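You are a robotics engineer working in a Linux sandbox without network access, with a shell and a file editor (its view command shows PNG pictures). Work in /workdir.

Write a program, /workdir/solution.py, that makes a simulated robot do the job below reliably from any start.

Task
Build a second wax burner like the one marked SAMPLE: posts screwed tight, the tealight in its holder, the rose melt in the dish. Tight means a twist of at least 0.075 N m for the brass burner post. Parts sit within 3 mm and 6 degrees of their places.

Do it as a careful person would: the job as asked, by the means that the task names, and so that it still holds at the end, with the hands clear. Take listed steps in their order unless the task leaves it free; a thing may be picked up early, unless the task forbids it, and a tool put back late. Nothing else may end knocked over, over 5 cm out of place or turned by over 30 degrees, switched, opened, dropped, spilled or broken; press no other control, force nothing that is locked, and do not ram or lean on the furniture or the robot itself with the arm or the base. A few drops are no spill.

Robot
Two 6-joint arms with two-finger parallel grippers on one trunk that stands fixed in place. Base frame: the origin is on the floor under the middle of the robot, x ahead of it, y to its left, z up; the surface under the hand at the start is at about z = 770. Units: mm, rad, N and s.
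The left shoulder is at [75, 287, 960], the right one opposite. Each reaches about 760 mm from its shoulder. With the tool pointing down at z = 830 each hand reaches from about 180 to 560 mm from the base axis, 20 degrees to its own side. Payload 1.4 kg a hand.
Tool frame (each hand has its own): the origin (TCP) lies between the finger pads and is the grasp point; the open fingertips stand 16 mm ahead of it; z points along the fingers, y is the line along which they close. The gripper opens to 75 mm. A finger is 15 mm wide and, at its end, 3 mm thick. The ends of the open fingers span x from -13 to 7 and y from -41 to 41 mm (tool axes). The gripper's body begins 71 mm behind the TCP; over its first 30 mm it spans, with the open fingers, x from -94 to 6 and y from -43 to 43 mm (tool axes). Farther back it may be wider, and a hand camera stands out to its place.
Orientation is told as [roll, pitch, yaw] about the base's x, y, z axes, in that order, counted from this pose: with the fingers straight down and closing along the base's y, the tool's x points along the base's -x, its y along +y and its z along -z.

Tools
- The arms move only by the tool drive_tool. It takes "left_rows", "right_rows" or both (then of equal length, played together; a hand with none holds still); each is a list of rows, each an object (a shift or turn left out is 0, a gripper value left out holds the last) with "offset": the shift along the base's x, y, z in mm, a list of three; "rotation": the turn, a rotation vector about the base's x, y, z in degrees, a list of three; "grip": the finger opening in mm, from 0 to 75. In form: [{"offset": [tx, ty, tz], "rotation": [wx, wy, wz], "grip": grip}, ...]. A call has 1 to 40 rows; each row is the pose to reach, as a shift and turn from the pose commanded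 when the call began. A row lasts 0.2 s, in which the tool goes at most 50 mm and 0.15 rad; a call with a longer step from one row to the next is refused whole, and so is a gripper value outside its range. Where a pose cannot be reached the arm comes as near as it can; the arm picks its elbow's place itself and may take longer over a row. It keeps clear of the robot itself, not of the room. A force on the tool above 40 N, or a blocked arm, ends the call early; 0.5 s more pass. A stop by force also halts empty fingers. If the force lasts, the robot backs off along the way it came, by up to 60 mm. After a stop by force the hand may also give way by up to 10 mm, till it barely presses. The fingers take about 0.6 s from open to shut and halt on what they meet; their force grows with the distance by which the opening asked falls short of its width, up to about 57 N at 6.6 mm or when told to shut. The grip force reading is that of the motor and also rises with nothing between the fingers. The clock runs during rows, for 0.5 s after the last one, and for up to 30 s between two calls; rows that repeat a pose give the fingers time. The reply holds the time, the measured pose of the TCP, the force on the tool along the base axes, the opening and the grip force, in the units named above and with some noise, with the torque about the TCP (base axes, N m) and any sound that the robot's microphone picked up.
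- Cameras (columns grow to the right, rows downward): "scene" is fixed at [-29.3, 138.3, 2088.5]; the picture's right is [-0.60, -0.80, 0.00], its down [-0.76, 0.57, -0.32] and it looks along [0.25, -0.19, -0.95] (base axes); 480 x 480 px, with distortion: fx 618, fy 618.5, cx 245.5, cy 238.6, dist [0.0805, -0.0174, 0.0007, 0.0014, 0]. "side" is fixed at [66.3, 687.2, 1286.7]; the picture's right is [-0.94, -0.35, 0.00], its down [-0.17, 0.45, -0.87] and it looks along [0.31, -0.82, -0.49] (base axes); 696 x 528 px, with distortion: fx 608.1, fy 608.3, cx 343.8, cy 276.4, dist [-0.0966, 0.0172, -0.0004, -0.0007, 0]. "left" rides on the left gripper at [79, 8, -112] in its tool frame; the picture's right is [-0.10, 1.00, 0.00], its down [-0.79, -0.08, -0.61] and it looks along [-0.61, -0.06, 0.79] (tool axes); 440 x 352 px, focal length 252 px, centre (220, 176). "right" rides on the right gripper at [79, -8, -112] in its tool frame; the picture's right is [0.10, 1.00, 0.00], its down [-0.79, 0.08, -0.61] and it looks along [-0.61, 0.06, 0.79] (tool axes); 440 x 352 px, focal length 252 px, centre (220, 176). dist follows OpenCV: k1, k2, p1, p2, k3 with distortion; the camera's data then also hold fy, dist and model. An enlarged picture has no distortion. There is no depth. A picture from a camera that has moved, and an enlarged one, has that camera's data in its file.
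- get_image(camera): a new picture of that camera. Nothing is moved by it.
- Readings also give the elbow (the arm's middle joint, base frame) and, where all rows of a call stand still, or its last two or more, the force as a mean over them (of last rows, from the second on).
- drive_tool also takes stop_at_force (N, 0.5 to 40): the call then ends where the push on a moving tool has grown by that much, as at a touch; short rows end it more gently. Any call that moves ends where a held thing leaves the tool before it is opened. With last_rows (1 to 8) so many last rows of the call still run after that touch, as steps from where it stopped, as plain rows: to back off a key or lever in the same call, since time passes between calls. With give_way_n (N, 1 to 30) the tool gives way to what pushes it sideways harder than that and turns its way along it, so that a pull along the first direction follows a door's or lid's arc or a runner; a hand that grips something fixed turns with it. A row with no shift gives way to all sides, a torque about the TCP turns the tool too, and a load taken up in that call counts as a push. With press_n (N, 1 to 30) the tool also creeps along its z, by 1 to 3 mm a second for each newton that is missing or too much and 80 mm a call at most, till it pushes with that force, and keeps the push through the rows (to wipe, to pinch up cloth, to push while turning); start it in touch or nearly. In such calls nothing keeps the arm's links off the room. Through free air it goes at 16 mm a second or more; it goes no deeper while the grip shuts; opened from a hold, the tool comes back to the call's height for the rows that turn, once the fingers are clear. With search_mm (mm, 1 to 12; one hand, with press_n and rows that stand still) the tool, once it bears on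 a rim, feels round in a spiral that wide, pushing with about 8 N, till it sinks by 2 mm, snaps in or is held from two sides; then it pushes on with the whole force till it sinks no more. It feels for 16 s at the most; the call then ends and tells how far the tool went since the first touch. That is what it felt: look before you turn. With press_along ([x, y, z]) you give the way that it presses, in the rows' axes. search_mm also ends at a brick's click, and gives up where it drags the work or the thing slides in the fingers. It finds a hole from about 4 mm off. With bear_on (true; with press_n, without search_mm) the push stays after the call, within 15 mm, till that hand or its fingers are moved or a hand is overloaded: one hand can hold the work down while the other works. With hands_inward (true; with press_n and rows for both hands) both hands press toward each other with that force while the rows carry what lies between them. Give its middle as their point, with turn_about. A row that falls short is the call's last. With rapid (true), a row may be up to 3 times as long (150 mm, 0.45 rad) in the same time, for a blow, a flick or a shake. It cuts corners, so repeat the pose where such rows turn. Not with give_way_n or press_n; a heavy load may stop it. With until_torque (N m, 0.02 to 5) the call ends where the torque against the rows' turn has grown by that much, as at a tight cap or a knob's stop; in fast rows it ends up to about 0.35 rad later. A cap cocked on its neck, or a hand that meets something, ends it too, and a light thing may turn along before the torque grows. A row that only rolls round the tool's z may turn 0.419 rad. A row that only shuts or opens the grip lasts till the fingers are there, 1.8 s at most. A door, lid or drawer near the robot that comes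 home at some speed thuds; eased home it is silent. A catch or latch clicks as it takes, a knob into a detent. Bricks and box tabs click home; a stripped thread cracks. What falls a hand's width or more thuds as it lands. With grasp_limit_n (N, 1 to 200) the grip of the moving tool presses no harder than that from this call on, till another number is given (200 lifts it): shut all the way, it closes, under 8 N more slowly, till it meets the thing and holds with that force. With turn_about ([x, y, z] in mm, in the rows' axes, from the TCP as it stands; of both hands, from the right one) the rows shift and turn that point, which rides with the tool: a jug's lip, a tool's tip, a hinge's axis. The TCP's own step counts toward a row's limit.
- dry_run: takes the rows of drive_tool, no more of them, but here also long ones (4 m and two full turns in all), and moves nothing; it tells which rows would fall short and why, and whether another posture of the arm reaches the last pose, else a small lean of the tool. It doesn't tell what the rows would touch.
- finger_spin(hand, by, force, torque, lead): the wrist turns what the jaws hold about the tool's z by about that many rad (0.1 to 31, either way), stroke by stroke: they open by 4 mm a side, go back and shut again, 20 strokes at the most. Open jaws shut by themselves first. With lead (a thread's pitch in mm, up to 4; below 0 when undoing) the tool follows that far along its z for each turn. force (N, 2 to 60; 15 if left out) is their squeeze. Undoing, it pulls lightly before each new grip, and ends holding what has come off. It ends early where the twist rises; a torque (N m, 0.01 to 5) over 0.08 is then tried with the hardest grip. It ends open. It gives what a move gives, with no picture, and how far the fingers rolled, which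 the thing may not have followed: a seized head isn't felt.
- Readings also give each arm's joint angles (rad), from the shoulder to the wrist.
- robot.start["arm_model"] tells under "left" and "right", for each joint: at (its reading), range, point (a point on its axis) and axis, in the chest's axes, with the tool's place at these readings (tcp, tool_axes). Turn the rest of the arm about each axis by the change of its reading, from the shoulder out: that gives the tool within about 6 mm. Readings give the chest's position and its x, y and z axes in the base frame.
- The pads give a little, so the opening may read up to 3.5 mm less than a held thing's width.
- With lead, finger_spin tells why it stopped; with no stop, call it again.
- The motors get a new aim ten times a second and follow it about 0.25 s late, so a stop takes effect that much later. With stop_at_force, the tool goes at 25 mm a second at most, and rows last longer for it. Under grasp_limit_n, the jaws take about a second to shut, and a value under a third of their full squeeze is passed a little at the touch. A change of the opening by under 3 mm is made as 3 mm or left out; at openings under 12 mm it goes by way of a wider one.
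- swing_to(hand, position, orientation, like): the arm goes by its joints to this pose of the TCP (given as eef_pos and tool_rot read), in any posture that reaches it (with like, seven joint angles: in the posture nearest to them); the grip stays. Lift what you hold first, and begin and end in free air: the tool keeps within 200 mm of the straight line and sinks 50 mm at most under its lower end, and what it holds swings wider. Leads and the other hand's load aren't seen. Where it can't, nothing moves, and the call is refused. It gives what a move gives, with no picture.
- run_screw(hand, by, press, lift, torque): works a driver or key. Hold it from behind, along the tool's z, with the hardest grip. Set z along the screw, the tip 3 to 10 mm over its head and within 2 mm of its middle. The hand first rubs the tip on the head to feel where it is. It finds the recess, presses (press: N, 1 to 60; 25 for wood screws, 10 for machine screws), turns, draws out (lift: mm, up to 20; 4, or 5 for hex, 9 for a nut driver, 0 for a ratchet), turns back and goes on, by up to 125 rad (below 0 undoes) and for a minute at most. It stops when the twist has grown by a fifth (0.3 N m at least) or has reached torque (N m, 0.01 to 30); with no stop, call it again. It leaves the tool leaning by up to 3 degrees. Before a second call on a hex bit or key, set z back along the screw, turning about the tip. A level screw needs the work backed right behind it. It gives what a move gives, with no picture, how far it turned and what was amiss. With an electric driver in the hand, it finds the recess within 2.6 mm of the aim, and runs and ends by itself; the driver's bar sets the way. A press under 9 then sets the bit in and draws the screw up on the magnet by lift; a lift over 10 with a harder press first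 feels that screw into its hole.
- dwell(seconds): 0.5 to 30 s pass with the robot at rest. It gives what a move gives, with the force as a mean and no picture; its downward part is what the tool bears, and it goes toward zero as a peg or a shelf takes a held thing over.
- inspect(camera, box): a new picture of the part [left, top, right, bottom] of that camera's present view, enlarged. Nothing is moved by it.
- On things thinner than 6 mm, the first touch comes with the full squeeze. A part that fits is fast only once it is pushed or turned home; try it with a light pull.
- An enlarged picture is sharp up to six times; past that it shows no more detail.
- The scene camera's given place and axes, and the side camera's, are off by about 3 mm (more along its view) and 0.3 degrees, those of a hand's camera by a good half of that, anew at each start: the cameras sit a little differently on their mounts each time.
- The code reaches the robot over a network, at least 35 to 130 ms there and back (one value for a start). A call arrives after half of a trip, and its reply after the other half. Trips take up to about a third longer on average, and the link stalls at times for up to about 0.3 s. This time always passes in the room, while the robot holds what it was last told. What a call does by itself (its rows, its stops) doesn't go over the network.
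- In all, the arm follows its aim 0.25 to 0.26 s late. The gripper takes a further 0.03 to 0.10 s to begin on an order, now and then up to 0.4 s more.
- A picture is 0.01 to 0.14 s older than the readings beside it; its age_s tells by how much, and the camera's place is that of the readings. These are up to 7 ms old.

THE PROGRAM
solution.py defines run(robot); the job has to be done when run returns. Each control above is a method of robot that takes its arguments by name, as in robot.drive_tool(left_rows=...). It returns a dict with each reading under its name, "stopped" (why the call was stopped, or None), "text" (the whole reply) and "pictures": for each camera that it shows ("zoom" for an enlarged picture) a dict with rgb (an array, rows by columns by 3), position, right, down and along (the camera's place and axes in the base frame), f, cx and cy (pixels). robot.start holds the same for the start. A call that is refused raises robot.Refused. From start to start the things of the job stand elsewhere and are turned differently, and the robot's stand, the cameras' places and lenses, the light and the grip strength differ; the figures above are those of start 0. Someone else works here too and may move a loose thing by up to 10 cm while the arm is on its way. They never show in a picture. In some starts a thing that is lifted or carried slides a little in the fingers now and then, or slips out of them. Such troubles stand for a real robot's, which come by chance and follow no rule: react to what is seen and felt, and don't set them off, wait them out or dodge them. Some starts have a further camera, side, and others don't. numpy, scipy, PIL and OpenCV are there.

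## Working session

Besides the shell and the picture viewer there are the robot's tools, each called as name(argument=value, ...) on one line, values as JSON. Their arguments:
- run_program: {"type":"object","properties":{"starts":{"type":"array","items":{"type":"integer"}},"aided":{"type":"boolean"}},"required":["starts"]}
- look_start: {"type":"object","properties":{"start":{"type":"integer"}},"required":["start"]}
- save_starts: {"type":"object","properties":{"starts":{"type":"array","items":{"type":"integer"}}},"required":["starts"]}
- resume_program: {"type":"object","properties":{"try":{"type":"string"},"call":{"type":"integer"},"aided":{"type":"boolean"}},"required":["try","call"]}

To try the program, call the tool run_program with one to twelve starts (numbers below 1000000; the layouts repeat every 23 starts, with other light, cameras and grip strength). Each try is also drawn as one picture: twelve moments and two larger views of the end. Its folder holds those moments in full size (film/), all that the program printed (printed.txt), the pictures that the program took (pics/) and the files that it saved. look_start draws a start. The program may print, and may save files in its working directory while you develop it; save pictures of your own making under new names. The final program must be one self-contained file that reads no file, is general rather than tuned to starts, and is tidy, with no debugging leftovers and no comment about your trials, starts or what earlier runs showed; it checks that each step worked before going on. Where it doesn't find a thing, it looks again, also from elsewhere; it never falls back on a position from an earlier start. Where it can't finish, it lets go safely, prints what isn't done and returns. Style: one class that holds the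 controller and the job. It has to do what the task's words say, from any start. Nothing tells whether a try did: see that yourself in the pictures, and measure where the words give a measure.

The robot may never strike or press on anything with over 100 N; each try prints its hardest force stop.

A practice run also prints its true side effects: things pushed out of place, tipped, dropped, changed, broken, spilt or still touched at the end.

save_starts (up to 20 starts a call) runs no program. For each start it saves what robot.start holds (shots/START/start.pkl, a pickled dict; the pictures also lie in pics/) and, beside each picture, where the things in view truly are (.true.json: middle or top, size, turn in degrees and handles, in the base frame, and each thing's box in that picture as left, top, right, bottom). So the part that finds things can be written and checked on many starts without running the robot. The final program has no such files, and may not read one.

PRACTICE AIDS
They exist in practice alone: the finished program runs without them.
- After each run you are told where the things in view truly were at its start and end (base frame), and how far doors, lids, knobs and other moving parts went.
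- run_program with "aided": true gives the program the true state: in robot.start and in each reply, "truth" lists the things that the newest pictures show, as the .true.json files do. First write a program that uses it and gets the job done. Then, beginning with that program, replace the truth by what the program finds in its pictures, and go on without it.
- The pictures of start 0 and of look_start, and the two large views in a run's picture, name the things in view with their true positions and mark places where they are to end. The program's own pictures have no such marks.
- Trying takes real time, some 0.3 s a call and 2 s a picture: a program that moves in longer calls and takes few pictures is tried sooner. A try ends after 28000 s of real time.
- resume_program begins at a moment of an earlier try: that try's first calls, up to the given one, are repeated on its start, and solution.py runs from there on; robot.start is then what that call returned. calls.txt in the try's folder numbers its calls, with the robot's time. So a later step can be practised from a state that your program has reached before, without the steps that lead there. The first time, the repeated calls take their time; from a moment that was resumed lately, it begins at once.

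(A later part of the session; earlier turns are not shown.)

View /workdir/dev/t.png

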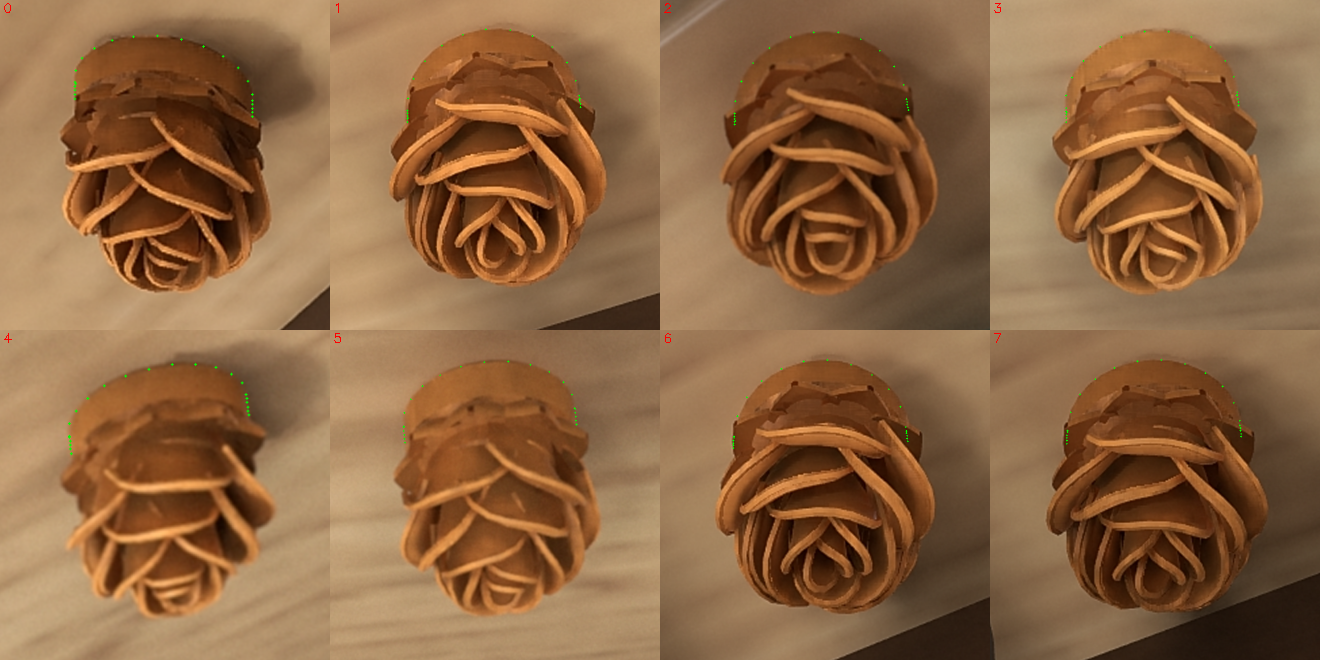

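```bash
cd /workdir; wc -l src/*.py; ls dev runs; cat src/a_geometry.py src/b_vision.py
```

```text
  201 src/a_geometry.py
  356 src/b_vision.py
  275 src/c_motion.py
  260 src/d_finding.py
  201 src/e_planning.py
  342 src/f_job.py
 1635 total
dev:
__pycache__
brief
cal.pkl
cal.py
cal14.pkl
cal2.pkl
calx.pkl
collect.py
core.py
data.py
dims.py
err15.pkl
fit1.py
fit2.py
g15.pkl
gather.py
gfit.py
hist.py
hook.py
hyst.py
ins_body.py
job.py
kin.py
lay.py
lay2.py
lg
m_left.png
m_scene.png
m_side.png
main.py
meas.py
mk
mkx
mock.py
mont.py
o1.txt
o2.txt
ov.py
peek.py
pk.py
pk2.py
plantest.py
plot.py
reach.py
reach2.py
rect.py
rest_body.py
seen.pkl
seen2.pkl
stiff.py
sub.py
survey.py
t.png
t.py
t1.py
t2.png
t2.py
t3.py
t4.py
t5.py
t6.py
t7.py
t8.py
t9.py
tile.py
tones.py
trace.py
x.py

runs:
003_start2
004_start0
005_start2
006_start12
006_start22
007_start22
008_start22
009_start22
010_start22
011_start22
012_start22
013_start22
014_start101
014_start102
014_start105
014_start106
014_start115
014_start120
015_start122
015_start128
015_start129
015_start132
016_start122
017_start22
018_start129
018_start22
019_start22
020_start22
021_start22
022_start22
022_start3
023_start3
024_start3
025_start3
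026_start3
027_start3
028_start3
029_start3
030_start22
030_start3
030_start4
030_start6
031_start22
032_start22
"""Builds a wax burner like the sample: posts, tealight, ring, dish and rose melt.

Lengths are in mm. A pose is a 4 x 4 matrix. A stance is a hand's pose written as
(x, y, z, heading, tilt, bank), the angles in degrees; a positive tilt points the
fingers forward along the heading. A part's pose has its origin in the middle of its foot.
"""
from itertools import product
from types import SimpleNamespace as Record

import cv2
import numpy as np
from scipy.ndimage import binary_fill_holes
from scipy.optimize import least_squares
from scipy.spatial.transform import Rotation

TABLE = 770.0
SIDES = {'left': 1, 'right': -1}
DOWN = np.diag([-1.0, 1.0, -1.0])


class Trouble(Exception):
    """A step that did not work out."""


# ---------------------------------------------------------------- poses

def pose(place=(0, 0, 0), turn=(0, 0, 0)):
    """The pose with this origin and this rotation vector or matrix."""
    turn = np.asarray(turn, float)
    result = np.eye(4)
    result[:3, :3] = turn if turn.ndim == 2 else cv2.Rodrigues(turn)[0]
    result[:3, 3] = place
    return result


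def upright(x, y, z=TABLE, yaw=0.0):
    return pose((x, y, z), (0, 0, np.radians(yaw)))


def inverse(frame):
    return pose(-frame[:3, :3].T @ frame[:3, 3], frame[:3, :3].T)


def carry(frame, points):
    return np.asarray(points, float) @ frame[:3, :3].T + frame[:3, 3]


def twist(frame):
    """A pose as six numbers: its origin and its rotation vector."""
    return np.r_[frame[:3, 3], Rotation.from_matrix(frame[:3, :3]).as_rotvec()]


def yaw_of(frame):
    return np.degrees(np.arctan2(frame[1, 0], frame[0, 0]))


def lean_of(frame):
    return np.degrees(np.arccos(np.clip(frame[2, 2], -1, 1)))


def wrap(angle, period=360):
    return (angle + period / 2) % period - period / 2


def unit(heading):
    return np.stack([np.cos(np.radians(heading)), np.sin(np.radians(heading)), 0 * np.asarray(heading)], -1)


def gap(one, other):
    """The level distance between two poses."""
    return np.linalg.norm(one[:2, 3] - other[:2, 3])


def frames(stances):
    stances = np.asarray(stances, float)
    flat = stances.reshape(-1, 6)
    result = np.tile(np.eye(4), (len(flat), 1, 1))
    result[:, :3, :3] = Rotation.from_euler('ZYX', flat[:, 3:] * [1, -1, 1], degrees=True).as_matrix() @ DOWN
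    result[:, :3, 3] = flat[:, :3]
    return result.reshape(stances.shape[:-1] + (4, 4))


def stance_of(frame):
    return np.r_[frame[:3, 3], Rotation.from_matrix(frame[:3, :3] @ DOWN).as_euler('ZYX', degrees=True) * [1, -1, 1]]


def shifted(stance, shift):
    return stance + np.r_[shift, 0, 0, 0]


def between(stances, step, turn):
    """Stances along the line through the given ones, at most so many mm and degrees apart."""
    result = []
    for one, other in zip(stances, stances[1:]):
        way = other - one
        count = int(max(np.linalg.norm(way[:3]) / step, np.linalg.norm(way[3:]) / turn)) + 1
        result.extend(one + way * (i + 1) / count for i in range(count))
    return np.array(result)


def sway(top, depth, radius):
    """Shifts that go round a small circle while they sink from a height to a depth."""
    rows = np.arange(30)
    return (np.interp(rows, (0, 5, 24, 29), (0, radius, radius, 0))[:, None] * unit(60.0 * rows)
            + np.outer(np.interp(rows, (0, 24), (top, -depth)), (0, 0, 1)))


# ---------------------------------------------------------------- the arm

UPPER_ARM, FOREARM, BEND, WRIST_LINK = 264.0, np.hypot(245, 60), np.arctan2(60, 245), 74.0
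WRIST = np.array([-44.0, 0.0, -166.3])
JOINT_LOW = np.array([-2.0, -1.5, 0.52, -1.52, -1.4, -2.03])
JOINT_HIGH = np.array([2.0, 2.0, 2.8, 1.52, 1.4, 2.03])


def solve_arm(side, tools):
    """Joint angles for tool poses (NaN out of reach), and balls (x, y, z, r) round the arm."""
    axes = tools[:, :3, :3]
    shoulder = np.array([60.0, 300.0 * side, 960.0])
    wrist = tools[:, :3, 3] + axes @ WRIST
    azimuth = np.arctan2(wrist[:, 1] - shoulder[1], wrist[:, 0] - shoulder[0])
    ahead, across = unit(np.degrees(azimuth)), unit(np.degrees(azimuth) + 90)
    sway = np.sum(axes[:, :, 2] * across, 1)
    link = axes[:, :, 2] - across * sway[:, None]
    link /= np.linalg.norm(link, axis=1, keepdims=True)
    outward = np.cross(link, across)
    knuckle = wrist - WRIST_LINK * link
    far, high = np.sum((knuckle - shoulder) * ahead, 1) - 20, knuckle[:, 2] - shoulder[2]
    span = np.hypot(far, high)
    with np.errstate(invalid='ignore'):
        upper = np.arctan2(high, far) + np.arccos((UPPER_ARM ** 2 + span ** 2 - FOREARM ** 2) / (2 * UPPER_ARM * span))
    fore = np.arctan2(high - UPPER_ARM * np.sin(upper), far - UPPER_ARM * np.cos(upper)) - BEND
    angles = np.c_[azimuth, np.pi / 2 - upper, upper - fore, fore - np.arctan2(link[:, 2], np.sum(link * ahead, 1)),
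                   np.arcsin(sway), np.arctan2(-np.sum(axes[:, :, 1] * outward, 1), -np.sum(axes[:, :, 0] * outward, 1))]
    elbow = shoulder + ahead * (20 + UPPER_ARM * np.cos(upper))[:, None] + np.outer(UPPER_ARM * np.sin(upper), [0, 0, 1])
    balls = [(knuckle + 18 * across, 36), (knuckle - 18 * across, 36), (wrist + 60 * outward, 39), (wrist, 34),
             ((wrist + knuckle) / 2 + 45 * outward, 30)]
    balls += [(knuckle + (elbow - knuckle) * share, 38) for share in (0.2, 0.4, 0.7)]
    return angles, np.stack([np.c_[middle, np.full(len(tools), radius)] for middle, radius in balls], 1)


def tool_at(side, angles):
    return (pose((60, 300 * side, 960), (0, 0, angles[0])) @ pose((20, 0, 0), (0, angles[1], 0))
            @ pose((0, 0, UPPER_ARM), (0, angles[2] - np.pi / 2, 0)) @ pose((245, 0, 60), (0, angles[3] - np.pi / 2, 0))
            @ pose((0, 0, -WRIST_LINK), (angles[4], 0, 0)) @ pose(turn=(0, 0, angles[5])) @ pose(WRIST, DOWN))


def sag(angles):
    """How far the joints give under the arm's own weight."""
    _, lift, elbow, pitch, sway, _ = angles.T
    none = 0 * lift
    return np.radians([none, 0.53 * np.sin(lift), none, 0.83 * np.sin(lift + elbow + pitch), -0.64 * np.sin(sway), none]).T


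def stand(side, errors):
    """An arm's errors are six joint offsets, then a shift and a lean of its shoulder; this gives the latter as a pose."""
    shoulder = np.array([60.0, 300.0 * side, 960.0])
    return pose(shoulder + errors[6:9], (*errors[9:], 0)) @ pose(-shoulder)


def true_tool(side, angles, errors):
    return stand(side, errors) @ tool_at(side, angles + errors[:6] + sag(angles))


# A finger is a flat web; for each depth along the tool's z: its back edge's x and its thickness.
WEB = [(16, -6, 3), (5, -15, 5), (-7, -26, 8), (-20, -37, 12), (-35, -50, 16), (-46, -72, 19), (-56, -94, 20),
       (-68, -94, 20)]


def finger_points(opening):
    return np.array([(x, side * (opening / 2 + out), z) for side in (1, -1) for z, back, thick in WEB
                     for x in np.linspace(6, back, 2 + (6 - back) // 18) for out in (0, thick)])


def hand_balls(opening):
    """Balls (x, y, z, r) in the tool's frame that stand for the fingers, the gripper and its camera."""
    body = [(x, y, -71, 0) for x in np.linspace(6, -94, 7) for y in np.linspace(-43, 43, 6)]
    body += [(x, y, -92, 20) for x in (-14, -74) for y in (-24, 24)] + [(-44, 0, -120, 34)]
    camera = [(79, 0, -112, 24), (48, 0, -120, 12), (22, 0, -126, 12)]
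    fingers = finger_points(opening)
    return np.vstack([np.c_[fingers, np.zeros(len(fingers))], body, camera])


def prism(frame, top, radius=0.0, half=(0, 0), bottom=0.0):
    """An obstacle: an upright box with rounded sides, as a row of numbers."""
    return [*frame[:2, 3], np.radians(yaw_of(frame)), *half, radius, bottom, top]


def distances(balls, prisms):
    """For each set of balls, the least distance to any of the obstacles."""
    x, y, z, radius = np.moveaxis(balls.astype(np.float32), -1, 0)
    least = np.full(len(balls), 99.0)
    for px, py, yaw, half_x, half_y, rounding, bottom, top in np.array(prisms, np.float32):
        along = np.abs((x - px) * np.cos(yaw) + (y - py) * np.sin(yaw)) - half_x
        across = np.abs((y - py) * np.cos(yaw) - (x - px) * np.sin(yaw)) - half_y
        level = np.hypot(along.clip(0), across.clip(0)) + np.maximum(along, across).clip(None, 0) - rounding
        high = np.maximum(z - top, bottom - z)
        apart = np.hypot(level.clip(0), high.clip(0)) + np.maximum(level, high).clip(None, 0)
        least = np.minimum(least, (apart - radius).min(1))
    return least


# ---------------------------------------------------------------- the parts

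def shape(radius, height, rims=(), walls=(), lines=(), solids=(), paint=(), around=(), ragged=False, fuzz=0.12):
    """What a thing looks like, in its own frame.

    rims: circles (x, y, z, r); walls: upright cylinders (x, y, r, low, high); lines: pairs of points;
    solids: tubes (x, y, inner r, r, low, high) that hide what is behind them;
    paint: pairs of a tone and points that have it; around: points that lack the first tone;
    ragged: only its silhouette counts, and that roughly; fuzz: how far its seen radius may be off.
    """
    return Record(radius=radius, height=height, rims=list(rims), walls=list(walls), lines=list(lines),
                  solids=list(solids), paint=list(paint), around=np.array(around, float), ragged=ragged, fuzz=fuzz)


def circle(radius, z, count=12, x=0.0, y=0.0):
    return [x, y, z] + radius * unit(np.linspace(0, 360, count, endpoint=False))


def circles(*rings):
    return np.vstack([circle(*ring) for ring in rings])


def box(xs, ys, zs):
    return np.array(list(product(xs, ys, zs)), float)


def loop(*corners):
    return list(zip(corners, corners[1:] + corners[:1]))


def joined(model, additions):
    """A shape together with others, each given with its upright pose in the first one's frame."""
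    result = shape(**vars(model))
    for other, frame in additions:
        def moved(x, y):
            return carry(frame, (x, y, 0))[:2]

        lift = frame[2, 3]
        result.rims += [(*moved(x, y), z + lift, radius) for x, y, z, radius in other.rims if not other.ragged]
        result.walls += [(*moved(x, y), radius, low + lift, high + lift) for x, y, radius, low, high in other.walls]
        result.solids += [(*moved(x, y), *radii, low + lift, high + lift) for x, y, *radii, low, high in other.solids]
        result.paint += [(tone, carry(frame, points)) for tone, points in other.paint]
        result.height = max(result.height, other.height + lift)
    return result


# Mean and spread of (brightness, red over green, green over blue), as logarithms relative to the counter's wood.
TONES = {
    'slate': ((-0.55, -0.20, -0.29), (0.28, 0.06, 0.08)),
    'teal': ((-0.45, -0.80, -0.28), (0.45, 0.25, 0.12)),
    'white': ((0.15, -0.18, -0.23), (0.30, 0.06, 0.07)),
    'wax': ((-0.50, 0.29, 0.38), (0.40, 0.09, 0.14)),
    'brass': ((-0.55, 0.20, 0.70), (0.35, 0.08, 0.17)),
    'walnut': ((-0.60, 0.13, 0.03), (0.22, 0.05, 0.09)),
    'pale': ((0.05, 0.02, 0.09), (0.25, 0.05, 0.06)),
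}
STUDS = circle(46, 0, 3)[:, :2]
SHAPES = {
    'base': shape(64, 29, rims=[(0, 0, 19, 64), (0, 0, 1.5, 64), (0, 0, 19.4, 25.6)],
                  solids=[(0, 0, 26, 64, 1.5, 19)],
                  paint=[('slate', circles((58, 20), (64, 9), (33, 20, 8), (10, 18, 4)))], around=circle(80, 10)),
    'holder': shape(24, 14, rims=[(0, 0, 13.8, 23.9), (0, 0, 14, 21), (0, 0, 0.3, 23.8)],
                    solids=[(0, 0, 21, 23.8, 0.3, 13.8), (0, 0, 0, 23.8, 0.3, 5)],
                    paint=[('teal', circles((22, 14), (24, 7), (10, 14, 6)))], around=circles((33, 7), (30, 17))),
    'tealight': shape(19, 16, rims=[(0, 0, 16.1, 18.7), (0, 0, 0, 18.9)], walls=[(0, 0, 18.9, 2, 14)],
                      solids=[(0, 0, 0, 18.7, 0, 16)], fuzz=0.35,
                      paint=[('white', circles((14, 16), (7, 16, 6)))], around=circle(28, 18)),
    'post': shape(7.5, 96, rims=[(0, 0, 84.5, 7.5), (0, 0, 0.3, 7.5)], walls=[(0, 0, 7.5, 2, 83), (0, 0, 3.3, 86, 91)],
                  solids=[(0, 0, 0, 7.5, 0.3, 84.5), (0, 0, 0, 3.3, 84, 93)],
                  paint=[('brass', np.vstack([circle(7.5, z, 5) for z in range(8, 80, 14)]))]),
    'ring': shape(60, 11, rims=[(0, 0, 11, 59.9), (0, 0, 0.3, 59.9), (0, 0, 11, 29.45), (0, 0, 0.3, 27.45)]
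                  + [(x, y, 11, 4.3) for x, y in STUDS], solids=[(0, 0, 29.4, 59.9, 0.3, 11), (0, 0, 27.45, 59.9, 0.3, 9)],
                  paint=[('pale', circles((55, 11), (35, 11, 8)))]),
    'dish': shape(31.5, 24, rims=[(0, 0, 24, 31.25), (0, 0, 24, 28.15), (0, 0, 12.1, 30.9), (0, 0, 0, 22)],
                  solids=[(0, 0, 28.15, 30.9, 12.1, 24), (0, 0, 0, 22, 0, 4), (0, 0, 24, 26, 6, 12.1)],
                  paint=[('teal', circles((29.5, 24), (31, 16), (16, 24, 6)))], around=circle(41, 20)),
    'rose': shape(17, 34, rims=[(0, 0, 0, 14.5), (0, 0, 10, 15.8), (0, 0, 21, 16.4), (0, 0, 28, 13.2), (0, 0, 33.5, 6)],
                  solids=[(0, 0, 0, 13, 1, 26)], ragged=True, fuzz=0.6,
                  paint=[('wax', circles((14.3, 5, 8), (14.3, 18, 8), (8, 28, 6)))], around=circle(27, 18)),
    'block': shape(90, 22, lines=loop((-85, -30, 22), (85, -30, 22), (85, 30, 22), (-85, 30, 22)),
                   solids=[(x, 0, 9.4, 30, 0, 22) for x in (-55, 0, 55)],
                   paint=[('walnut', box((-76, -40, -20, 20, 40, 76), (-22, 0, 22), [22]))]),
    'stud': shape(3, 29, rims=[(0, 0, 20, 3.05), (0, 0, 28.6, 2)], walls=[(0, 0, 3, 21, 27.5)], solids=[(0, 0, 0, 3, 20, 27.6)]),
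    'hole': shape(4.5, 11, rims=[(0, 0, 11, 4.3)]),
    'fingers': shape(0, 0, fuzz=1e-4, lines=[[(x, side * y, z) for x, y, z in line] for side in (1, -1) for line in (
        ((-10.6, 37.5, 10), (-34.4, 37.5, -25)), ((6, 40.7, 10), (6, 43.9, -8)), ((6, 45.4, -14), (6, 57.1, -42)))]),
}
# Where each part belongs: the part that carries it, and the height of its foot there.
< truncated lines 414-419 >
... on the way down; sway: the height from which it circles, the depth to which it presses
# and the circle's radius; surround: the height of what stands round it in its seat. The first choices are the best.
HANDLING = {kind: Record(**dict(zip(('opening', 'width', 'force', 'heights', 'tilts', 'stages', 'sway', 'surround'), values)))
            for kind, values in {
                'holder': (68, 48, 25, (7,), (20, 10, 30, 0, 40), (40, 13), (8, 5, 2.5), 4),
                'post': (36, 15, 57, (60, 42, 78), (30, 20, 40, 10, 50), (31, 18), (8, 7, 2.5), 0),
                'tealight': (58, 38, 6, (9.5, 12), (3, 15, 28, 40), (112, 50, 17), None, 9),
                'ring': (50, 32.5, 25, (3.7,), (20, 10, 30, 0, 40), (38, 18), (13, 3, 2), 0),
                'dish': (75, 62, 18, (13,), (20, 10, 30, 0, 40), (40, 16), (6, 3, 2), 1),
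                'rose': (54, 31, 6, (14,), (15, 5, 25, 35), (45, 12), None, 0),
                'stud': (24, 5.7, 57, (3.5,), (30, 20, 40, 10), (), None, 0)}.items()}
LIFT = {'post': 24}
RELEASE = 9
TIGHT = 0.12
TURNS = np.arange(0, 360, 10)
CRAMPED, ROOMY = 3.0, 16.0
FOOTPRINTS = {'block': (85, 30), 'sample': (80, 70)}
BLOCK_HOLES = [upright(x, 0, 6) for x in (-55, 0, 55)]
SHAPES['base'] = joined(SHAPES['base'], [(SHAPES['stud'], upright(x, y, 0)) for x, y in STUDS])
SHAPES['sample'] = joined(shape(105, 151, paint=[('white', box([-72], (-38, -12, 12, 38), (12, 34)))]), [
    (SHAPES['base'], upright(11, 0, 6)), (SHAPES['holder'], upright(11, 0, 22)), (SHAPES['ring'], upright(11, 0, 111)),
    (SHAPES['dish'], upright(11, 0, 110)), *[(SHAPES['post'], upright(11 + x, y, 26)) for x, y in STUDS]])


def outline(model, eye):
    """Points on a shape's edges as seen from eye, and the edges' directions there."""
    points, ways = [], []
    for x, y, z, radius in model.rims:
        count = 48 if model.ragged else max(24, int(1.6 * radius))
        points.append(circle(radius, z, count, x, y))
        ways.append(np.cross([0, 0, 1], circle(1, 0, count)))
    lines = list(model.lines)
    for (x, y, radius, low, high), side in product(model.walls, (1, -1)):
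        away = max(np.hypot(eye[0] - x, eye[1] - y), radius)
        foot = [x, y, 0] + radius * unit(np.degrees(np.arctan2(eye[1] - y, eye[0] - x) + side * np.arccos(radius / away)))
        lines.append((foot + [0, 0, low], foot + [0, 0, high]))
    for one, other in np.array(lines, float):
        length = np.linalg.norm(other - one)
        points.append(np.linspace(one, other, int(np.clip(length / 2.5, 5, 40))))
        ways.append(np.tile((other - one) / length, (len(points[-1]), 1)))
    points, ways = np.vstack(points), np.vstack(ways)
    if model.ragged:
        rays = (points - eye) @ np.linalg.svd([eye])[2].T
        outer = np.sort(cv2.convexHull(np.float32(rays[:, 1:] / rays[:, :1]) * 100, returnPoints=False).ravel())
        return points[outer], ways[outer]
    return points, ways


def hidden(points, eye, things):
    """Which points lie behind one of the things, each a shape and its pose."""
    result = np.zeros(points.shape[:-1], bool)
    for model, frame in things:
        local = carry(inverse(frame), points)
        ray = carry(inverse(frame), eye) - local
        rise = np.where(np.abs(ray[..., 2]) < 1e-6, 1e-6, ray[..., 2])
        for x, y, inner, outer, low, high in model.solids:
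            ends = np.sort([(low + 0.15 - local[..., 2]) / rise, (high - 0.15 - local[..., 2]) / rise], 0).clip(0, 1)
            start, way = local[..., :2] - [x, y], ray[..., :2]
            nearest = np.clip(-np.sum(start * way, -1) / np.sum(way * way, -1), *ends)
            spans = np.linalg.norm(start + np.stack([*ends, nearest])[..., None] * way, axis=-1)
            result |= (ends[1] > ends[0]) & (spans[2] < outer - 0.15) & (spans[:2].max(0) > inner + 0.15)
    return result


# ---------------------------------------------------------------- pictures

def project(view, points):
    """Array coordinates (column, row) of points given in the base frame."""
    local = carry(view.inward, points)
    return view.centre + view.focal * local[..., :2] / np.maximum(local[..., 2:], 1.0)


def sample(image, pixels):
    """An image's values at these array coordinates; zero outside."""
    count = pixels.size // 2
    rows = np.zeros((count // 1000 + 1, 1000, 2), np.float32)
    rows.reshape(-1, 2)[:count] = pixels.reshape(-1, 2)
    values = cv2.remap(image, rows, None, cv2.INTER_LINEAR)
    return values.reshape(rows.size // 2, -1)[:count].reshape(pixels.shape[:-1] + image.shape[2:])


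def make_view(picture, camera, tool, opening):
    """A picture with its camera's pose, its tones, and the pixels that the fingers leave free."""
    colours = cv2.GaussianBlur(picture['rgb'].astype(np.float32) / 255, (0, 0), 0.7)
    view = Record(lab=cv2.cvtColor(colours, cv2.COLOR_RGB2LAB), camera=camera, inward=inverse(camera),
                  focal=picture['f'], centre=np.array([picture['cx'], picture['cy']]) - 0.5,
                  free=np.zeros(colours.shape[:2], np.float32), tones={})
    view.free[2:-2, 2:-2] = 1
    pieces = [[(x, side * (opening / 2 + out), z + 1.5) for z, back, thick in pair for x in (8, back - 2)
               for out in (-1.5, thick + 3)] for side in (1, -1) for pair in zip(WEB, WEB[1:])]
    for piece in pieces + [list(product((8, -94), (-55, 55), (-54, -90)))]:
        cv2.fillConvexPoly(view.free, cv2.convexHull(project(view, carry(tool, piece)).astype(np.int32)), 0)
    view.logs = np.log(colours + 0.03) @ np.float32([[0.3, 1, 0], [0.5, -1, 1], [0.2, 0, -1]])
    return view


def wood_tone(view):
    logs = view.logs[view.free > 0]
    woody = (logs[:, 1] > 0.08) & (logs[:, 2] > 0.08)
    return np.median(logs[woody] if woody.any() else logs, 0)


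def toned(view, tone):
    """How much each pixel has this tone, from 0 to 1."""
    if tone not in view.tones:
        mean, spread = np.float32(TONES[tone])
        view.tones[tone] = view.free / (1 + (np.sum(((view.logs - view.wood - mean) / spread) ** 2, -1) / 4) ** 3)
    return view.tones[tone]


def pixels_per_mm(view, frame):
    return view.focal / max(carry(view.inward, frame[:3, 3])[2], 50)


def contrasts(view, model, frame):
    """The image in which to look for a shape's edges."""
    if not model.ragged:
        return view.lab
    brush = cv2.getStructuringElement(cv2.MORPH_ELLIPSE, (2 * int(2 * pixels_per_mm(view, frame)) + 1,) * 2)
    blob = cv2.morphologyEx(np.uint8(toned(view, model.paint[0][0]) > 0.25), cv2.MORPH_CLOSE, brush)
    return cv2.GaussianBlur(np.dstack([20 * binary_fill_holes(blob).astype(np.float32)] * 3), (0, 0), 1)


def edge_normals(view, points, ways):
    pixels = project(view, points)
    along = project(view, points + 0.1 * ways) - pixels
    return pixels, along[..., ::-1] * [1, -1] / (np.linalg.norm(along, axis=-1, keepdims=True) + 1e-9)


def paint_scores(view, model, frame, shifts, others=()):
    """For each shift of a shape, how well the picture's tones bear it out, from 0 to 1."""
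    def share(tone, points, covers):
        """The share of the points in view that have the tone; a few unseen ones count against it."""
        points = carry(frame, points)
        points = points[~hidden(points, view.camera[:3, 3], covers)]
        if not len(points):
            return np.full(len(shifts), 0.5)
        pixels = project(view, points + shifts[:, None])
        return sample(toned(view, tone), pixels).mean(1) / sample(view.free, pixels).mean(1).clip(0.6)

    score = np.mean([share(tone, points, [(model, frame), *others]) for tone, points in model.paint], 0)
    return score * (1 - share(model.paint[0][0], model.around, [(model, frame)])) ** 2 if len(model.around) else score


def edge_scores(view, model, frame, shifts, slack, others=()):
    """For each shift of a shape, how well the picture's edges bear it out, from 0 to 1."""
    eye = view.camera[:3, 3]
    points, ways = outline(model, carry(inverse(frame), eye))
    points, ways = carry(frame, points), ways @ frame[:3, :3].T
    shown = ~hidden(points, eye, [(model, frame)])
    points = points[shown] + shifts[:, None]
    pixels, normals = edge_normals(view, points, ways[shown])
    blur = max(0.6, slack * pixels_per_mm(view, frame))
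    soft = cv2.GaussianBlur(contrasts(view, model, frame), (0, 0), blur)
    strength = np.linalg.norm(sample(soft, pixels + blur * normals) - sample(soft, pixels - blur * normals), axis=-1)
    shown = (sample(view.free, pixels) > 0.99) & ~hidden(points, eye, others)
    return np.mean(np.where(shown, strength / (strength + 8), 0.12), 1)


def grid(half_x, half_y, step):
    xs, ys = (step * np.arange(-round(half / step), round(half / step) + 1) for half in (half_x, half_y))
    return np.array([(x, y, 0) for x in xs for y in ys], float)


def likely_poses(view, model, guesses, shifts, others=(), count=3):
    """The poses, among all shifts of all guesses, at which a shape is most likely; the best come first."""
    scores = np.array([paint_scores(view, model, guess, shifts, others) for guess in guesses])
    if model.paint[0][0] == 'pale':
        tops = shape(0, 0, rims=[rim for rim in model.rims if rim[:3] == (0, 0, 11)])
        scores = np.sqrt(scores) * 1.6 * np.array([edge_scores(view, tops, guess, shifts, 1.6, others) for guess in guesses])
    places = np.array([guess[:3, 3] + shifts for guess in guesses])
    result = []
    while len(result) < count and scores.max() > 0.3:
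        which, shift = np.unravel_index(np.argmax(scores), scores.shape)
        result.append(pose(shifts[shift]) @ guesses[which])
        scores[np.linalg.norm(places - places[which, shift], axis=2) < max(15, model.radius / 2)] = 0
    return result


def slide(view, model, frame, shifts, others=()):
    """The pose shifted to where the picture's edges and tones bear a shape out best."""
    scores = edge_scores(view, model, frame, shifts, 0.9, others) * (0.3 + paint_scores(view, model, frame, shifts, others))
    return pose(shifts[np.argmax(scores)]) @ frame


def turn_to_marks(view, marks, frame, others=()):
    """The pose turned so that its three marks (studs, posts or holes) lie where the picture shows them."""
    shifts = circle(46, 0, 360) @ frame[:3, :3].T
    total = sum(np.roll(paint_scores(view, mark, frame, shifts, others) / 2 if mark.paint else 0 * shifts[:, 0], -120 * i)
                + np.roll(edge_scores(view, mark, frame, shifts, 0.5, others), -120 * i) for i, mark in enumerate(marks))
    turns = np.arange(-60, 61)
    return frame @ upright(0, 0, 0, turns[np.argmax(total[turns] * (1 - np.abs(turns) / 2000))])


def fit(view, model, guess, spread, others=(), reach=2.5):
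    """Moves a shape from its guessed pose onto the picture's edges.

    spread: how far the guess may be off along and about its own axes (mm, degrees).
    Gives the pose, the share of the edge points in view that match, and the share that is in view.
    """
    stiffness = np.diag(1 / np.r_[spread[:3], np.radians(spread[3:]), model.fuzz / max(model.radius, 1)] ** 2)
    frame, swell, scale, eye = guess, 0.0, pixels_per_mm(view, guess), view.camera[:3, 3]
    image, least = contrasts(view, model, guess), max(1.5, (2.5 if model.ragged else 0.6) * scale)

    def placed(points, step):
        return carry(frame @ pose(step[:3], step[3:6]), points * (1 + (swell + step[6]) * np.array([1, 1, 0])))

    for width in np.geomspace(max(reach * scale, least), least, 6):
        points, ways = outline(model, carry(inverse(frame), eye))
        world = carry(frame, points)
        pixels, normals = edge_normals(view, placed(points, np.zeros(7)), ways @ frame[:3, :3].T)
        facing = ~hidden(world, eye, [(model, frame)])
        shown = facing & (sample(view.free, pixels) > 0.99) & ~hidden(world, eye, others)
        if shown.sum() < 10:
            return Record(pose=guess, match=0.0, shown=0.0, doubt=np.eye(6))
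        points, normals = points[shown], normals[shown]
        found, trust = seek_edges(image, pixels[shown], normals, width)
        for noise in np.maximum(width / np.array([2, 3, 5, 7]), least / 5):
            misses = np.array([np.sum((project(view, placed(points, step)) - found) * normals, 1)
                               for step in 1e-4 * np.eye(8, 7, -1)])
            slopes, miss = (misses[1:] - misses[0]) / 1e-4, misses[0]
            weighed = slopes * trust / (noise ** 2 + miss ** 2) / 4
            step = np.linalg.solve(weighed @ slopes.T + stiffness,
                                   -weighed @ miss - stiffness @ np.r_[twist(inverse(guess) @ frame), swell])
            frame, swell = frame @ pose(step[:3], step[3:6]), swell + step[6]
    stiffness[:6] /= 1000
    return Record(pose=frame, match=np.mean(trust * (np.abs(miss) < 0.45 * least)), shown=shown.sum() / facing.sum(),
                  doubt=np.linalg.inv(weighed @ slopes.T + stiffness)[:6, :6])


def seek_edges(image, pixels, normals, width):
    """For each point the best edge within so many pixels along its normal, and how far to trust it."""
    offsets, blur = np.linspace(-width, width, 25), max(0.7, width / 8)
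    spots = pixels[:, None] + normals[:, None] * offsets[:, None]
    across, along = blur * normals[:, None], normals[:, None, ::-1] * [blur, -blur]
    change = sum(side * sample(image, spots + side * across + step * along) for side in (1, -1) for step in (-1.5, 0, 1.5))
    profile = np.linalg.norm(change, axis=2) / 3
    middle = profile[:, 1:-1]
    merit = (middle >= profile[:, :-2]) * (middle > profile[:, 2:]) * middle / (middle + 8)
    best = np.argmax(merit * np.exp(-0.7 * (offsets[1:-1] / width) ** 2), 1)
    before, peak, after = (profile[np.arange(len(best)), best + i] for i in range(3))
    shift = offsets[best + 1] + width / 24 * ((before - after) / np.minimum(before - 2 * peak + after, -1e-6)).clip(-1, 1)
    return pixels + normals * shift[:, None], np.clip(peak / 5, 0, 1) ** 2 * (merit.max(1) > 0)


def examine(view, model, guesses, shifts, spread, others=(), marks=None):
    """Finds a shape in a view; gives the best fit with a score from 0 to 1, or None."""
    best = None
    for frame in likely_poses(view, model, guesses, shifts, others):
        ray = frame[:3, 3] - view.camera[:3, 3]
        depths = np.outer(np.arange(-(spread[2] // 5), spread[2] // 5 + 1), 10 * ray / np.linalg.norm(ray))
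        frame = slide(view, model, frame, np.vstack([grid(12, 12, 1.5) + depth for depth in depths]), others)
        if marks:
            frame = fit(view, model, frame, [*spread[:5], 0.1], others, 2.5 + spread[3] / 2).pose
            frame = turn_to_marks(view, marks, frame, others)
        seen = fit(view, model, frame, spread, others, 2.5 + (0 if marks else spread[5] / 2))
        paint = paint_scores(view, model, seen.pose, np.zeros((1, 3)), others)[0]
        seen.score = seen.match * min(1, paint / 0.45) * min(1, seen.shown / 0.4)
        if best is None or seen.score > best.score:
            best = seen
    return best
```

```bash
cd /workdir; sed -n 205,225p <(cat src/a_geometry.py src/b_vision.py | sed -n 200,430p) | head -30; cat src/c_motion.py
```

```text
def pixels_per_mm(view, frame):
    return view.focal / max(carry(view.inward, frame[:3, 3])[2], 50)


def contrasts(view, model, frame):
    """The image in which to look for a shape's edges."""
    if not model.ragged:
        return view.lab
    brush = cv2.getStructuringElement(cv2.MORPH_ELLIPSE, (2 * int(2 * pixels_per_mm(view, frame)) + 1,) * 2)
    blob = cv2.morphologyEx(np.uint8(toned(view, model.paint[0][0]) > 0.25), cv2.MORPH_CLOSE, brush)
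    return cv2.GaussianBlur(np.dstack([20 * binary_fill_holes(blob).astype(np.float32)] * 3), (0, 0), 1)


def edge_normals(view, points, ways):
    pixels = project(view, points)
    along = project(view, points + 0.1 * ways) - pixels
    return pixels, along[..., ::-1] * [1, -1] / (np.linalg.norm(along, axis=-1, keepdims=True) + 1e-9)



class BurnerBuilder:
    """The controller and the job."""

    def __init__(self, robot):
        self.robot = robot
        self.readings = dict(robot.start)
        self.parts = {name: Record(name=name, kind=name.split()[0], pose=None, carrier=None, local=None, done=False)
                      for name in ('sample', 'base', 'block', 'holder', 'post 1', 'post 2', 'post 3', 'tealight',
                                   'ring', 'dish', 'rose')}
        self.base = self.parts['base']
        self.counter = np.array([[255, -520], [865, 520.0]])
        self.sightings, self.spots, self.lost, self.setbacks = [], [], [], []
        self.work = self.busy = None
        self.furniture = {'anything far': prism(upright(1020, 0), 2000, half=(500, 2000))}
        self.arms = []
        for name, side in SIDES.items():
            arm = Record(name=name, side=side, errors=np.zeros(11), opening=75.0, load=None, hold=None, woods=[])
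            arm.sent = self.read_pose(arm)
            arm.mount = inverse(arm.sent) @ self.camera_of(robot.start['pictures'][name])
            arm.eye = arm.mount
            self.arms.append(arm)

    # ------------------------------------------------------------ readings and motion

    @staticmethod
    def camera_of(picture):
        left, _, right = np.linalg.svd(np.array([picture['right'], picture['down'], picture['along']]).T)
        return pose(picture['position'], left @ right)

    def read_pose(self, arm):
        turn = Rotation.from_euler('xyz', self.readings[arm.name + '_tool_rot']).as_matrix()
        return pose(self.readings[arm.name + '_eef_pos'], turn @ DOWN)

    @staticmethod
    def read_angles(arm, read):
        angles = solve_arm(arm.side, read[None])[0][0]
        if np.isnan(angles).any():
            raise Trouble(f'the {arm.name} arm is at the end of its reach')
        return angles

    def true_pose(self, arm, read):
        """Where the tool is when it reads so."""
        return true_tool(arm.side, self.read_angles(arm, read), arm.errors)

    def pose_to_send(self, arm, true):
        angles = self.read_angles(arm, inverse(stand(arm.side, arm.errors)) @ true) - arm.errors[:6]
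        return tool_at(arm.side, angles - sag(angles - sag(angles)))

    def tool(self, arm):
        return self.true_pose(arm, self.read_pose(arm))

    def stance(self, arm):
        return stance_of(self.tool(arm))

    def drive(self, arm, rows, **options):
        self.busy = arm
        reply = self.robot.drive_tool(**{arm.name + '_rows': rows}, **options)
        self.readings.update(reply)
        return reply['stopped']

    def move(self, arm, stances, step=30.0, turn=6.5, in_touch=False, **options):
        """Goes through these stances; returns why it was stopped, or None.

        In free air the rows start from the measured pose, which takes out the arm's lag.
        In touch they go on from the last aim, so that the pressure stays known.
        """
        if not in_touch:
            arm.sent = self.read_pose(arm)
        path = between([stance_of(self.true_pose(arm, arm.sent)), *stances], step, turn)
        aims = [self.pose_to_send(arm, frame) for frame in frames(path)]
        for first in range(0, len(aims), 40):
            rows = [{'offset': (aim[:3, 3] - arm.sent[:3, 3]).tolist(),
                     'rotation': Rotation.from_matrix(aim[:3, :3] @ arm.sent[:3, :3].T).as_rotvec(degrees=True).tolist()}
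                    for aim in aims[first:first + 40]]
            stopped = self.drive(arm, rows, **options)
            if stopped:
                arm.sent = self.read_pose(arm)
                return stopped
            arm.sent = aims[first + len(rows) - 1]
        return None

    def go(self, arm, stances, **options):
        stopped = self.move(arm, stances, **options)
        if stopped:
            raise Trouble(f'the {arm.name} arm was stopped: {stopped}')

    def settle(self, arm, goal, within=0.5, tries=12, step=8.0):
        """Goes to a nearby stance and corrects until the readings agree with it; gives what the tool or its load is off."""
        point = arm.hold[:3, 3] if arm.load else np.zeros(3)
        for _ in range(tries):
            way = np.linalg.norm((goal - self.stance(arm))[:3])
            self.go(arm, [goal], step=min(step, way / 3.5 + 0.01), turn=3)
            miss = carry(self.tool(arm), point) - carry(frames(goal), point)
            if np.linalg.norm(miss * [1, 1, 0.5]) < within and np.linalg.norm((self.stance(arm) - goal)[3:]) < 2 * within:
                break
        return miss

    def set_grip(self, arm, opening, force=200):
        self.drive(arm, [{'grip': opening}], grasp_limit_n=force)
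        arm.opening = self.readings[arm.name + '_opening']

    # ------------------------------------------------------------ keeping clear

    def obstacles(self, skip=()):
        known = {part.name: self.bulk(part) for part in self.parts.values() if part.pose is not None}
        if len(known) + sum(bool(arm.load) for arm in self.arms) < len(self.parts):
            known['anything unseen'] = prism(upright(0, 0), TABLE + 130, half=(2000, 2000))
        return [one for name, one in {**self.furniture, **known}.items() if name not in skip]

    @staticmethod
    def bulk(part):
        model = SHAPES[part.kind]
        top = part.pose[2, 3] + model.height
        if part.kind in FOOTPRINTS:
            return prism(part.pose, top, half=FOOTPRINTS[part.kind])
        return prism(part.pose, top, model.radius)

    def clearance(self, arm, stances, opening, skip=(), load=None):
        """How far the arm, and a load given as (kind, pose in the tool), stay from all things; below 0: not possible."""
        stances = np.asarray(stances, float)
        tools = frames(stances.reshape(-1, 6))
        shoulder = stand(arm.side, arm.errors)
        angles, links = solve_arm(arm.side, inverse(shoulder) @ tools)
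        links[..., :3] = carry(shoulder, links[..., :3])
        read = angles - arm.errors[:6]
        play = 150 * np.c_[read - JOINT_LOW, JOINT_HIGH - read, angles[:, 2] - JOINT_LOW[2]].min(1)
        able = play > -15
        balls = hand_balls(opening)
        if load:
            model = SHAPES[load[0]]
            skin = [model.radius * unit(angle) + [0, 0, z] for angle in range(0, 360, int(np.clip(700 / model.radius, 10, 90)))
                    for z in np.linspace(0, model.height, 2 + int(model.height) // 30)]
            balls = np.vstack([balls, np.c_[carry(load[1], skin), np.zeros(len(skin))]])
        tools = tools[able]
        hand = np.tile(balls, (len(tools), 1, 1))
        hand[..., :3] = balls[:, :3] @ tools[:, :3, :3].transpose(0, 2, 1) + tools[:, None, :3, 3]
        result = np.full(len(able), -99.0)
        result[able] = np.minimum(play[able], distances(np.concatenate([hand, links[able]], 1), self.obstacles(skip)))
        return result.reshape(stances.shape[:-1])

    def route(self, arm, start, goal, opening, load=None):
        """The shortest way between two stances, by way of at most two raised or drawn-back ones; None if there is none."""
        def room(stances):
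            return self.clearance(arm, stances, opening, (), load)

        def length(one, other):
            way = other - one
            return np.linalg.norm(way * [1, 1, 1.5, 1, 1, 1]) + np.linalg.norm(way[:2]) * max(0, TABLE + 75 - min(one[2], other[2])) / 40

        def stations(end):
            inward = np.array([60, 300 * arm.side, end[2]]) - end[:3]
            ways = [unit(180), -unit(end[3]), inward / np.linalg.norm(inward)]
            spots = np.unique([shifted(end, way * back + [0, 0, rise]) for way in ways for back in (0, 50, 110, 180, 250)
                               for rise in (0, 12, 35, 70, 115, 160)], axis=0)
            homes = [[x, y * arm.side, 970, -25 * arm.side, *(end[4:] if load else (20, 0))] for x in (290, 350) for y in (30, 200)]
            spots = np.vstack([spots, homes])
            return spots[room(spots) >= need - 0.01]

        def is_free(one, other):
            key = (*one, *other)
            if key not in known:
                path = between([one, other], 9, 4)
                wanted = np.minimum(14, np.minimum(
                    ends[0] - 1 + 0.2 * np.linalg.norm(path - start, axis=1),
                    ends[1] - 1 + 0.2 * np.linalg.norm(path - goal, axis=1)))
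                known[key] = np.all(room(path) >= np.minimum(wanted, margin))
            return known[key]

        ends = room([start, goal])
        if ends[1] < 0:
            return None
        for margin in (14, 5, 1.5):
            known, need = {}, min(margin, *ends)
            pairs = sorted(product(stations(start), stations(goal)),
                           key=lambda pair: length(start, pair[0]) + length(*pair) + length(pair[1], goal))
            for one, other in pairs:
                if is_free(start, one) and is_free(other, goal) and is_free(one, other):
                    return [one, other, goal]
        return None

    def travel(self, arm, goal, opening=None):
        """Takes a hand to a stance by a free way, with the other one out of the way."""
        for other in self.arms:
            if other is not arm:
                self.park(other)
        if opening and opening < arm.opening - 3:
            self.set_grip(arm, opening)
        self.follow(arm, goal)
        if opening and opening > arm.opening + 3:
            self.set_grip(arm, opening)

    def follow(self, arm, goal):
        load = arm.load and (arm.load.kind, arm.hold)
        way = self.route(arm, self.stance(arm), goal, arm.opening, load)
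        if way is None:
            raise Trouble(f'the {arm.name} arm has no free way')
        self.go(arm, way, step=20 if arm.load else 30)

    def withdraw(self, arm):
        """Lifts a hand above all that may stand on the counter."""
        stance = self.stance(arm)
        if stance[2] < 950:
            goals = np.array([[stance[0] - back, stance[1], 975, *stance[3:]] for back in range(0, 251, 50)]
                             + [[320, stance[1], 975, 0, 20, 0], [320, 200 * arm.side, 975, 0, 20, 0]])
            self.follow(arm, goals[np.argmax(self.clearance(arm, goals, arm.opening) > 15)])

    def park(self, arm):
        rest = np.array([270, 400 * arm.side, 980, 0, 15, 0.0])
        if np.linalg.norm(self.stance(arm) - rest) > 50:
            self.follow(arm, rest)

    # ------------------------------------------------------------ looking

    def snap(self, arm, point=None, radius=0.0):
        """A view from a hand's camera: the whole picture, or one enlarged round a point."""
        if point is None:
            picture = self.robot.get_image(camera=arm.name)['pictures'][arm.name]
        else:
            whole = self.robot.start['pictures'][arm.name]
            size = np.array(whole['rgb'].shape[1::-1])
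            local = carry(inverse(self.tool(arm) @ arm.eye), point)
            depth = max(local[2], 30)
            half = size * np.clip(radius * whole['f'] / depth * np.linalg.norm(local) / depth / size[1], 1 / 10, 1 / 2)
            middle = np.clip([whole['cx'], whole['cy']] + whole['f'] * local[:2] / depth, half, size - half)
            box = np.r_[middle - half, middle + half].round().astype(int).tolist()
            picture = self.robot.inspect(camera=arm.name, box=box)['pictures']['zoom']
        read = self.camera_of(picture) @ inverse(arm.mount)
        tool = self.true_pose(arm, read)
        view = make_view(picture, tool @ arm.eye, tool, arm.opening)
        if len(arm.woods) < 15:
            arm.woods.append(wood_tone(view))
        view.arm, view.read, view.tool, view.wood = arm, read, tool, np.median(arm.woods, 0)
        return view

    @staticmethod
    def aimed(arm, point, distance, heading, tilt, bank=0.0):
        """The stance from which a hand's camera sees a point at that distance, clear of the fingers."""
        stance = np.array([0, 0, 0, heading, tilt, bank], float)
        sight = arm.eye[:3, 3] + distance * np.array([-np.sin(0.33), 0, np.cos(0.33)])
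        return shifted(stance, point - carry(frames(stance), sight))

    def viewpoint(self, part, arm=None):
        """An arm, by preference the given one, and its stance for a near look at a part."""
        model = self.looks_of(part)
        point, ideal = part.pose[:3, 3] + [0, 0, model.height / 2], 170 + model.radius
        choices = np.array(list(product(ideal + np.array([0, 50, 110, 180, 260]), range(-120, 121, 15), range(0, 41, 10))))
        best = Record(cost=np.inf)
        for one in self.arms:
            stances = np.array([self.aimed(one, point, *choice) for choice in choices])
            room = self.clearance(one, stances, 75, (), one.load and (one.load.kind, one.hold))
            costs = (choices[:, 0] + 2 * np.abs(choices[:, 2] - 20) - 20 * self.merit(one, stances, room.clip(None, 22) - 15)
                     + 120 * (one is not arm) + 1000 * bool(one.load) + 1000 * (stances[:, 0] < 220))
            if costs.min() < best.cost:
                best = Record(cost=costs.min(), arm=one, stance=stances[np.argmin(costs)])
        if not np.isfinite(best.cost):
            raise Trouble(f'no hand can look at the {part.name}')
        return best.arm, best.stance

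    def varied_views(self, arm, point, count):
        """Stances that see a point with the joints set as differently as possible, in a short round."""
        stances = np.array([self.aimed(arm, point, *choice) for choice in product(
            (170, 210, 260, 320, 380), range(-120, 121, 15), range(-15, 50, 10), (-20, 0, 20))])
        sight = point - (frames(stances) @ arm.eye)[:, :3, 3]
        slanted = np.hypot(sight[:, 0], sight[:, 1]) > -0.3 * sight[:, 2]
        stances = stances[(self.clearance(arm, stances, 75) > 22) & (stances[:, 0] > 230) & slanted]
        angles = solve_arm(arm.side, frames(stances))[0] * [2, 1.5, 1, 1, 1, 0.7]
        chosen = [np.argmin(np.linalg.norm(angles - np.median(angles, 0), axis=1))]
        while len(chosen) < count:
            chosen.append(np.argmax(np.linalg.norm(angles[:, None] - angles[chosen], axis=2).min(1)))
        tour = [chosen.pop(0)]
        while chosen:
            tour.append(chosen.pop(np.argmin(np.linalg.norm(stances[chosen] - stances[tour[-1]], axis=1))))
        return stances[tour]
```

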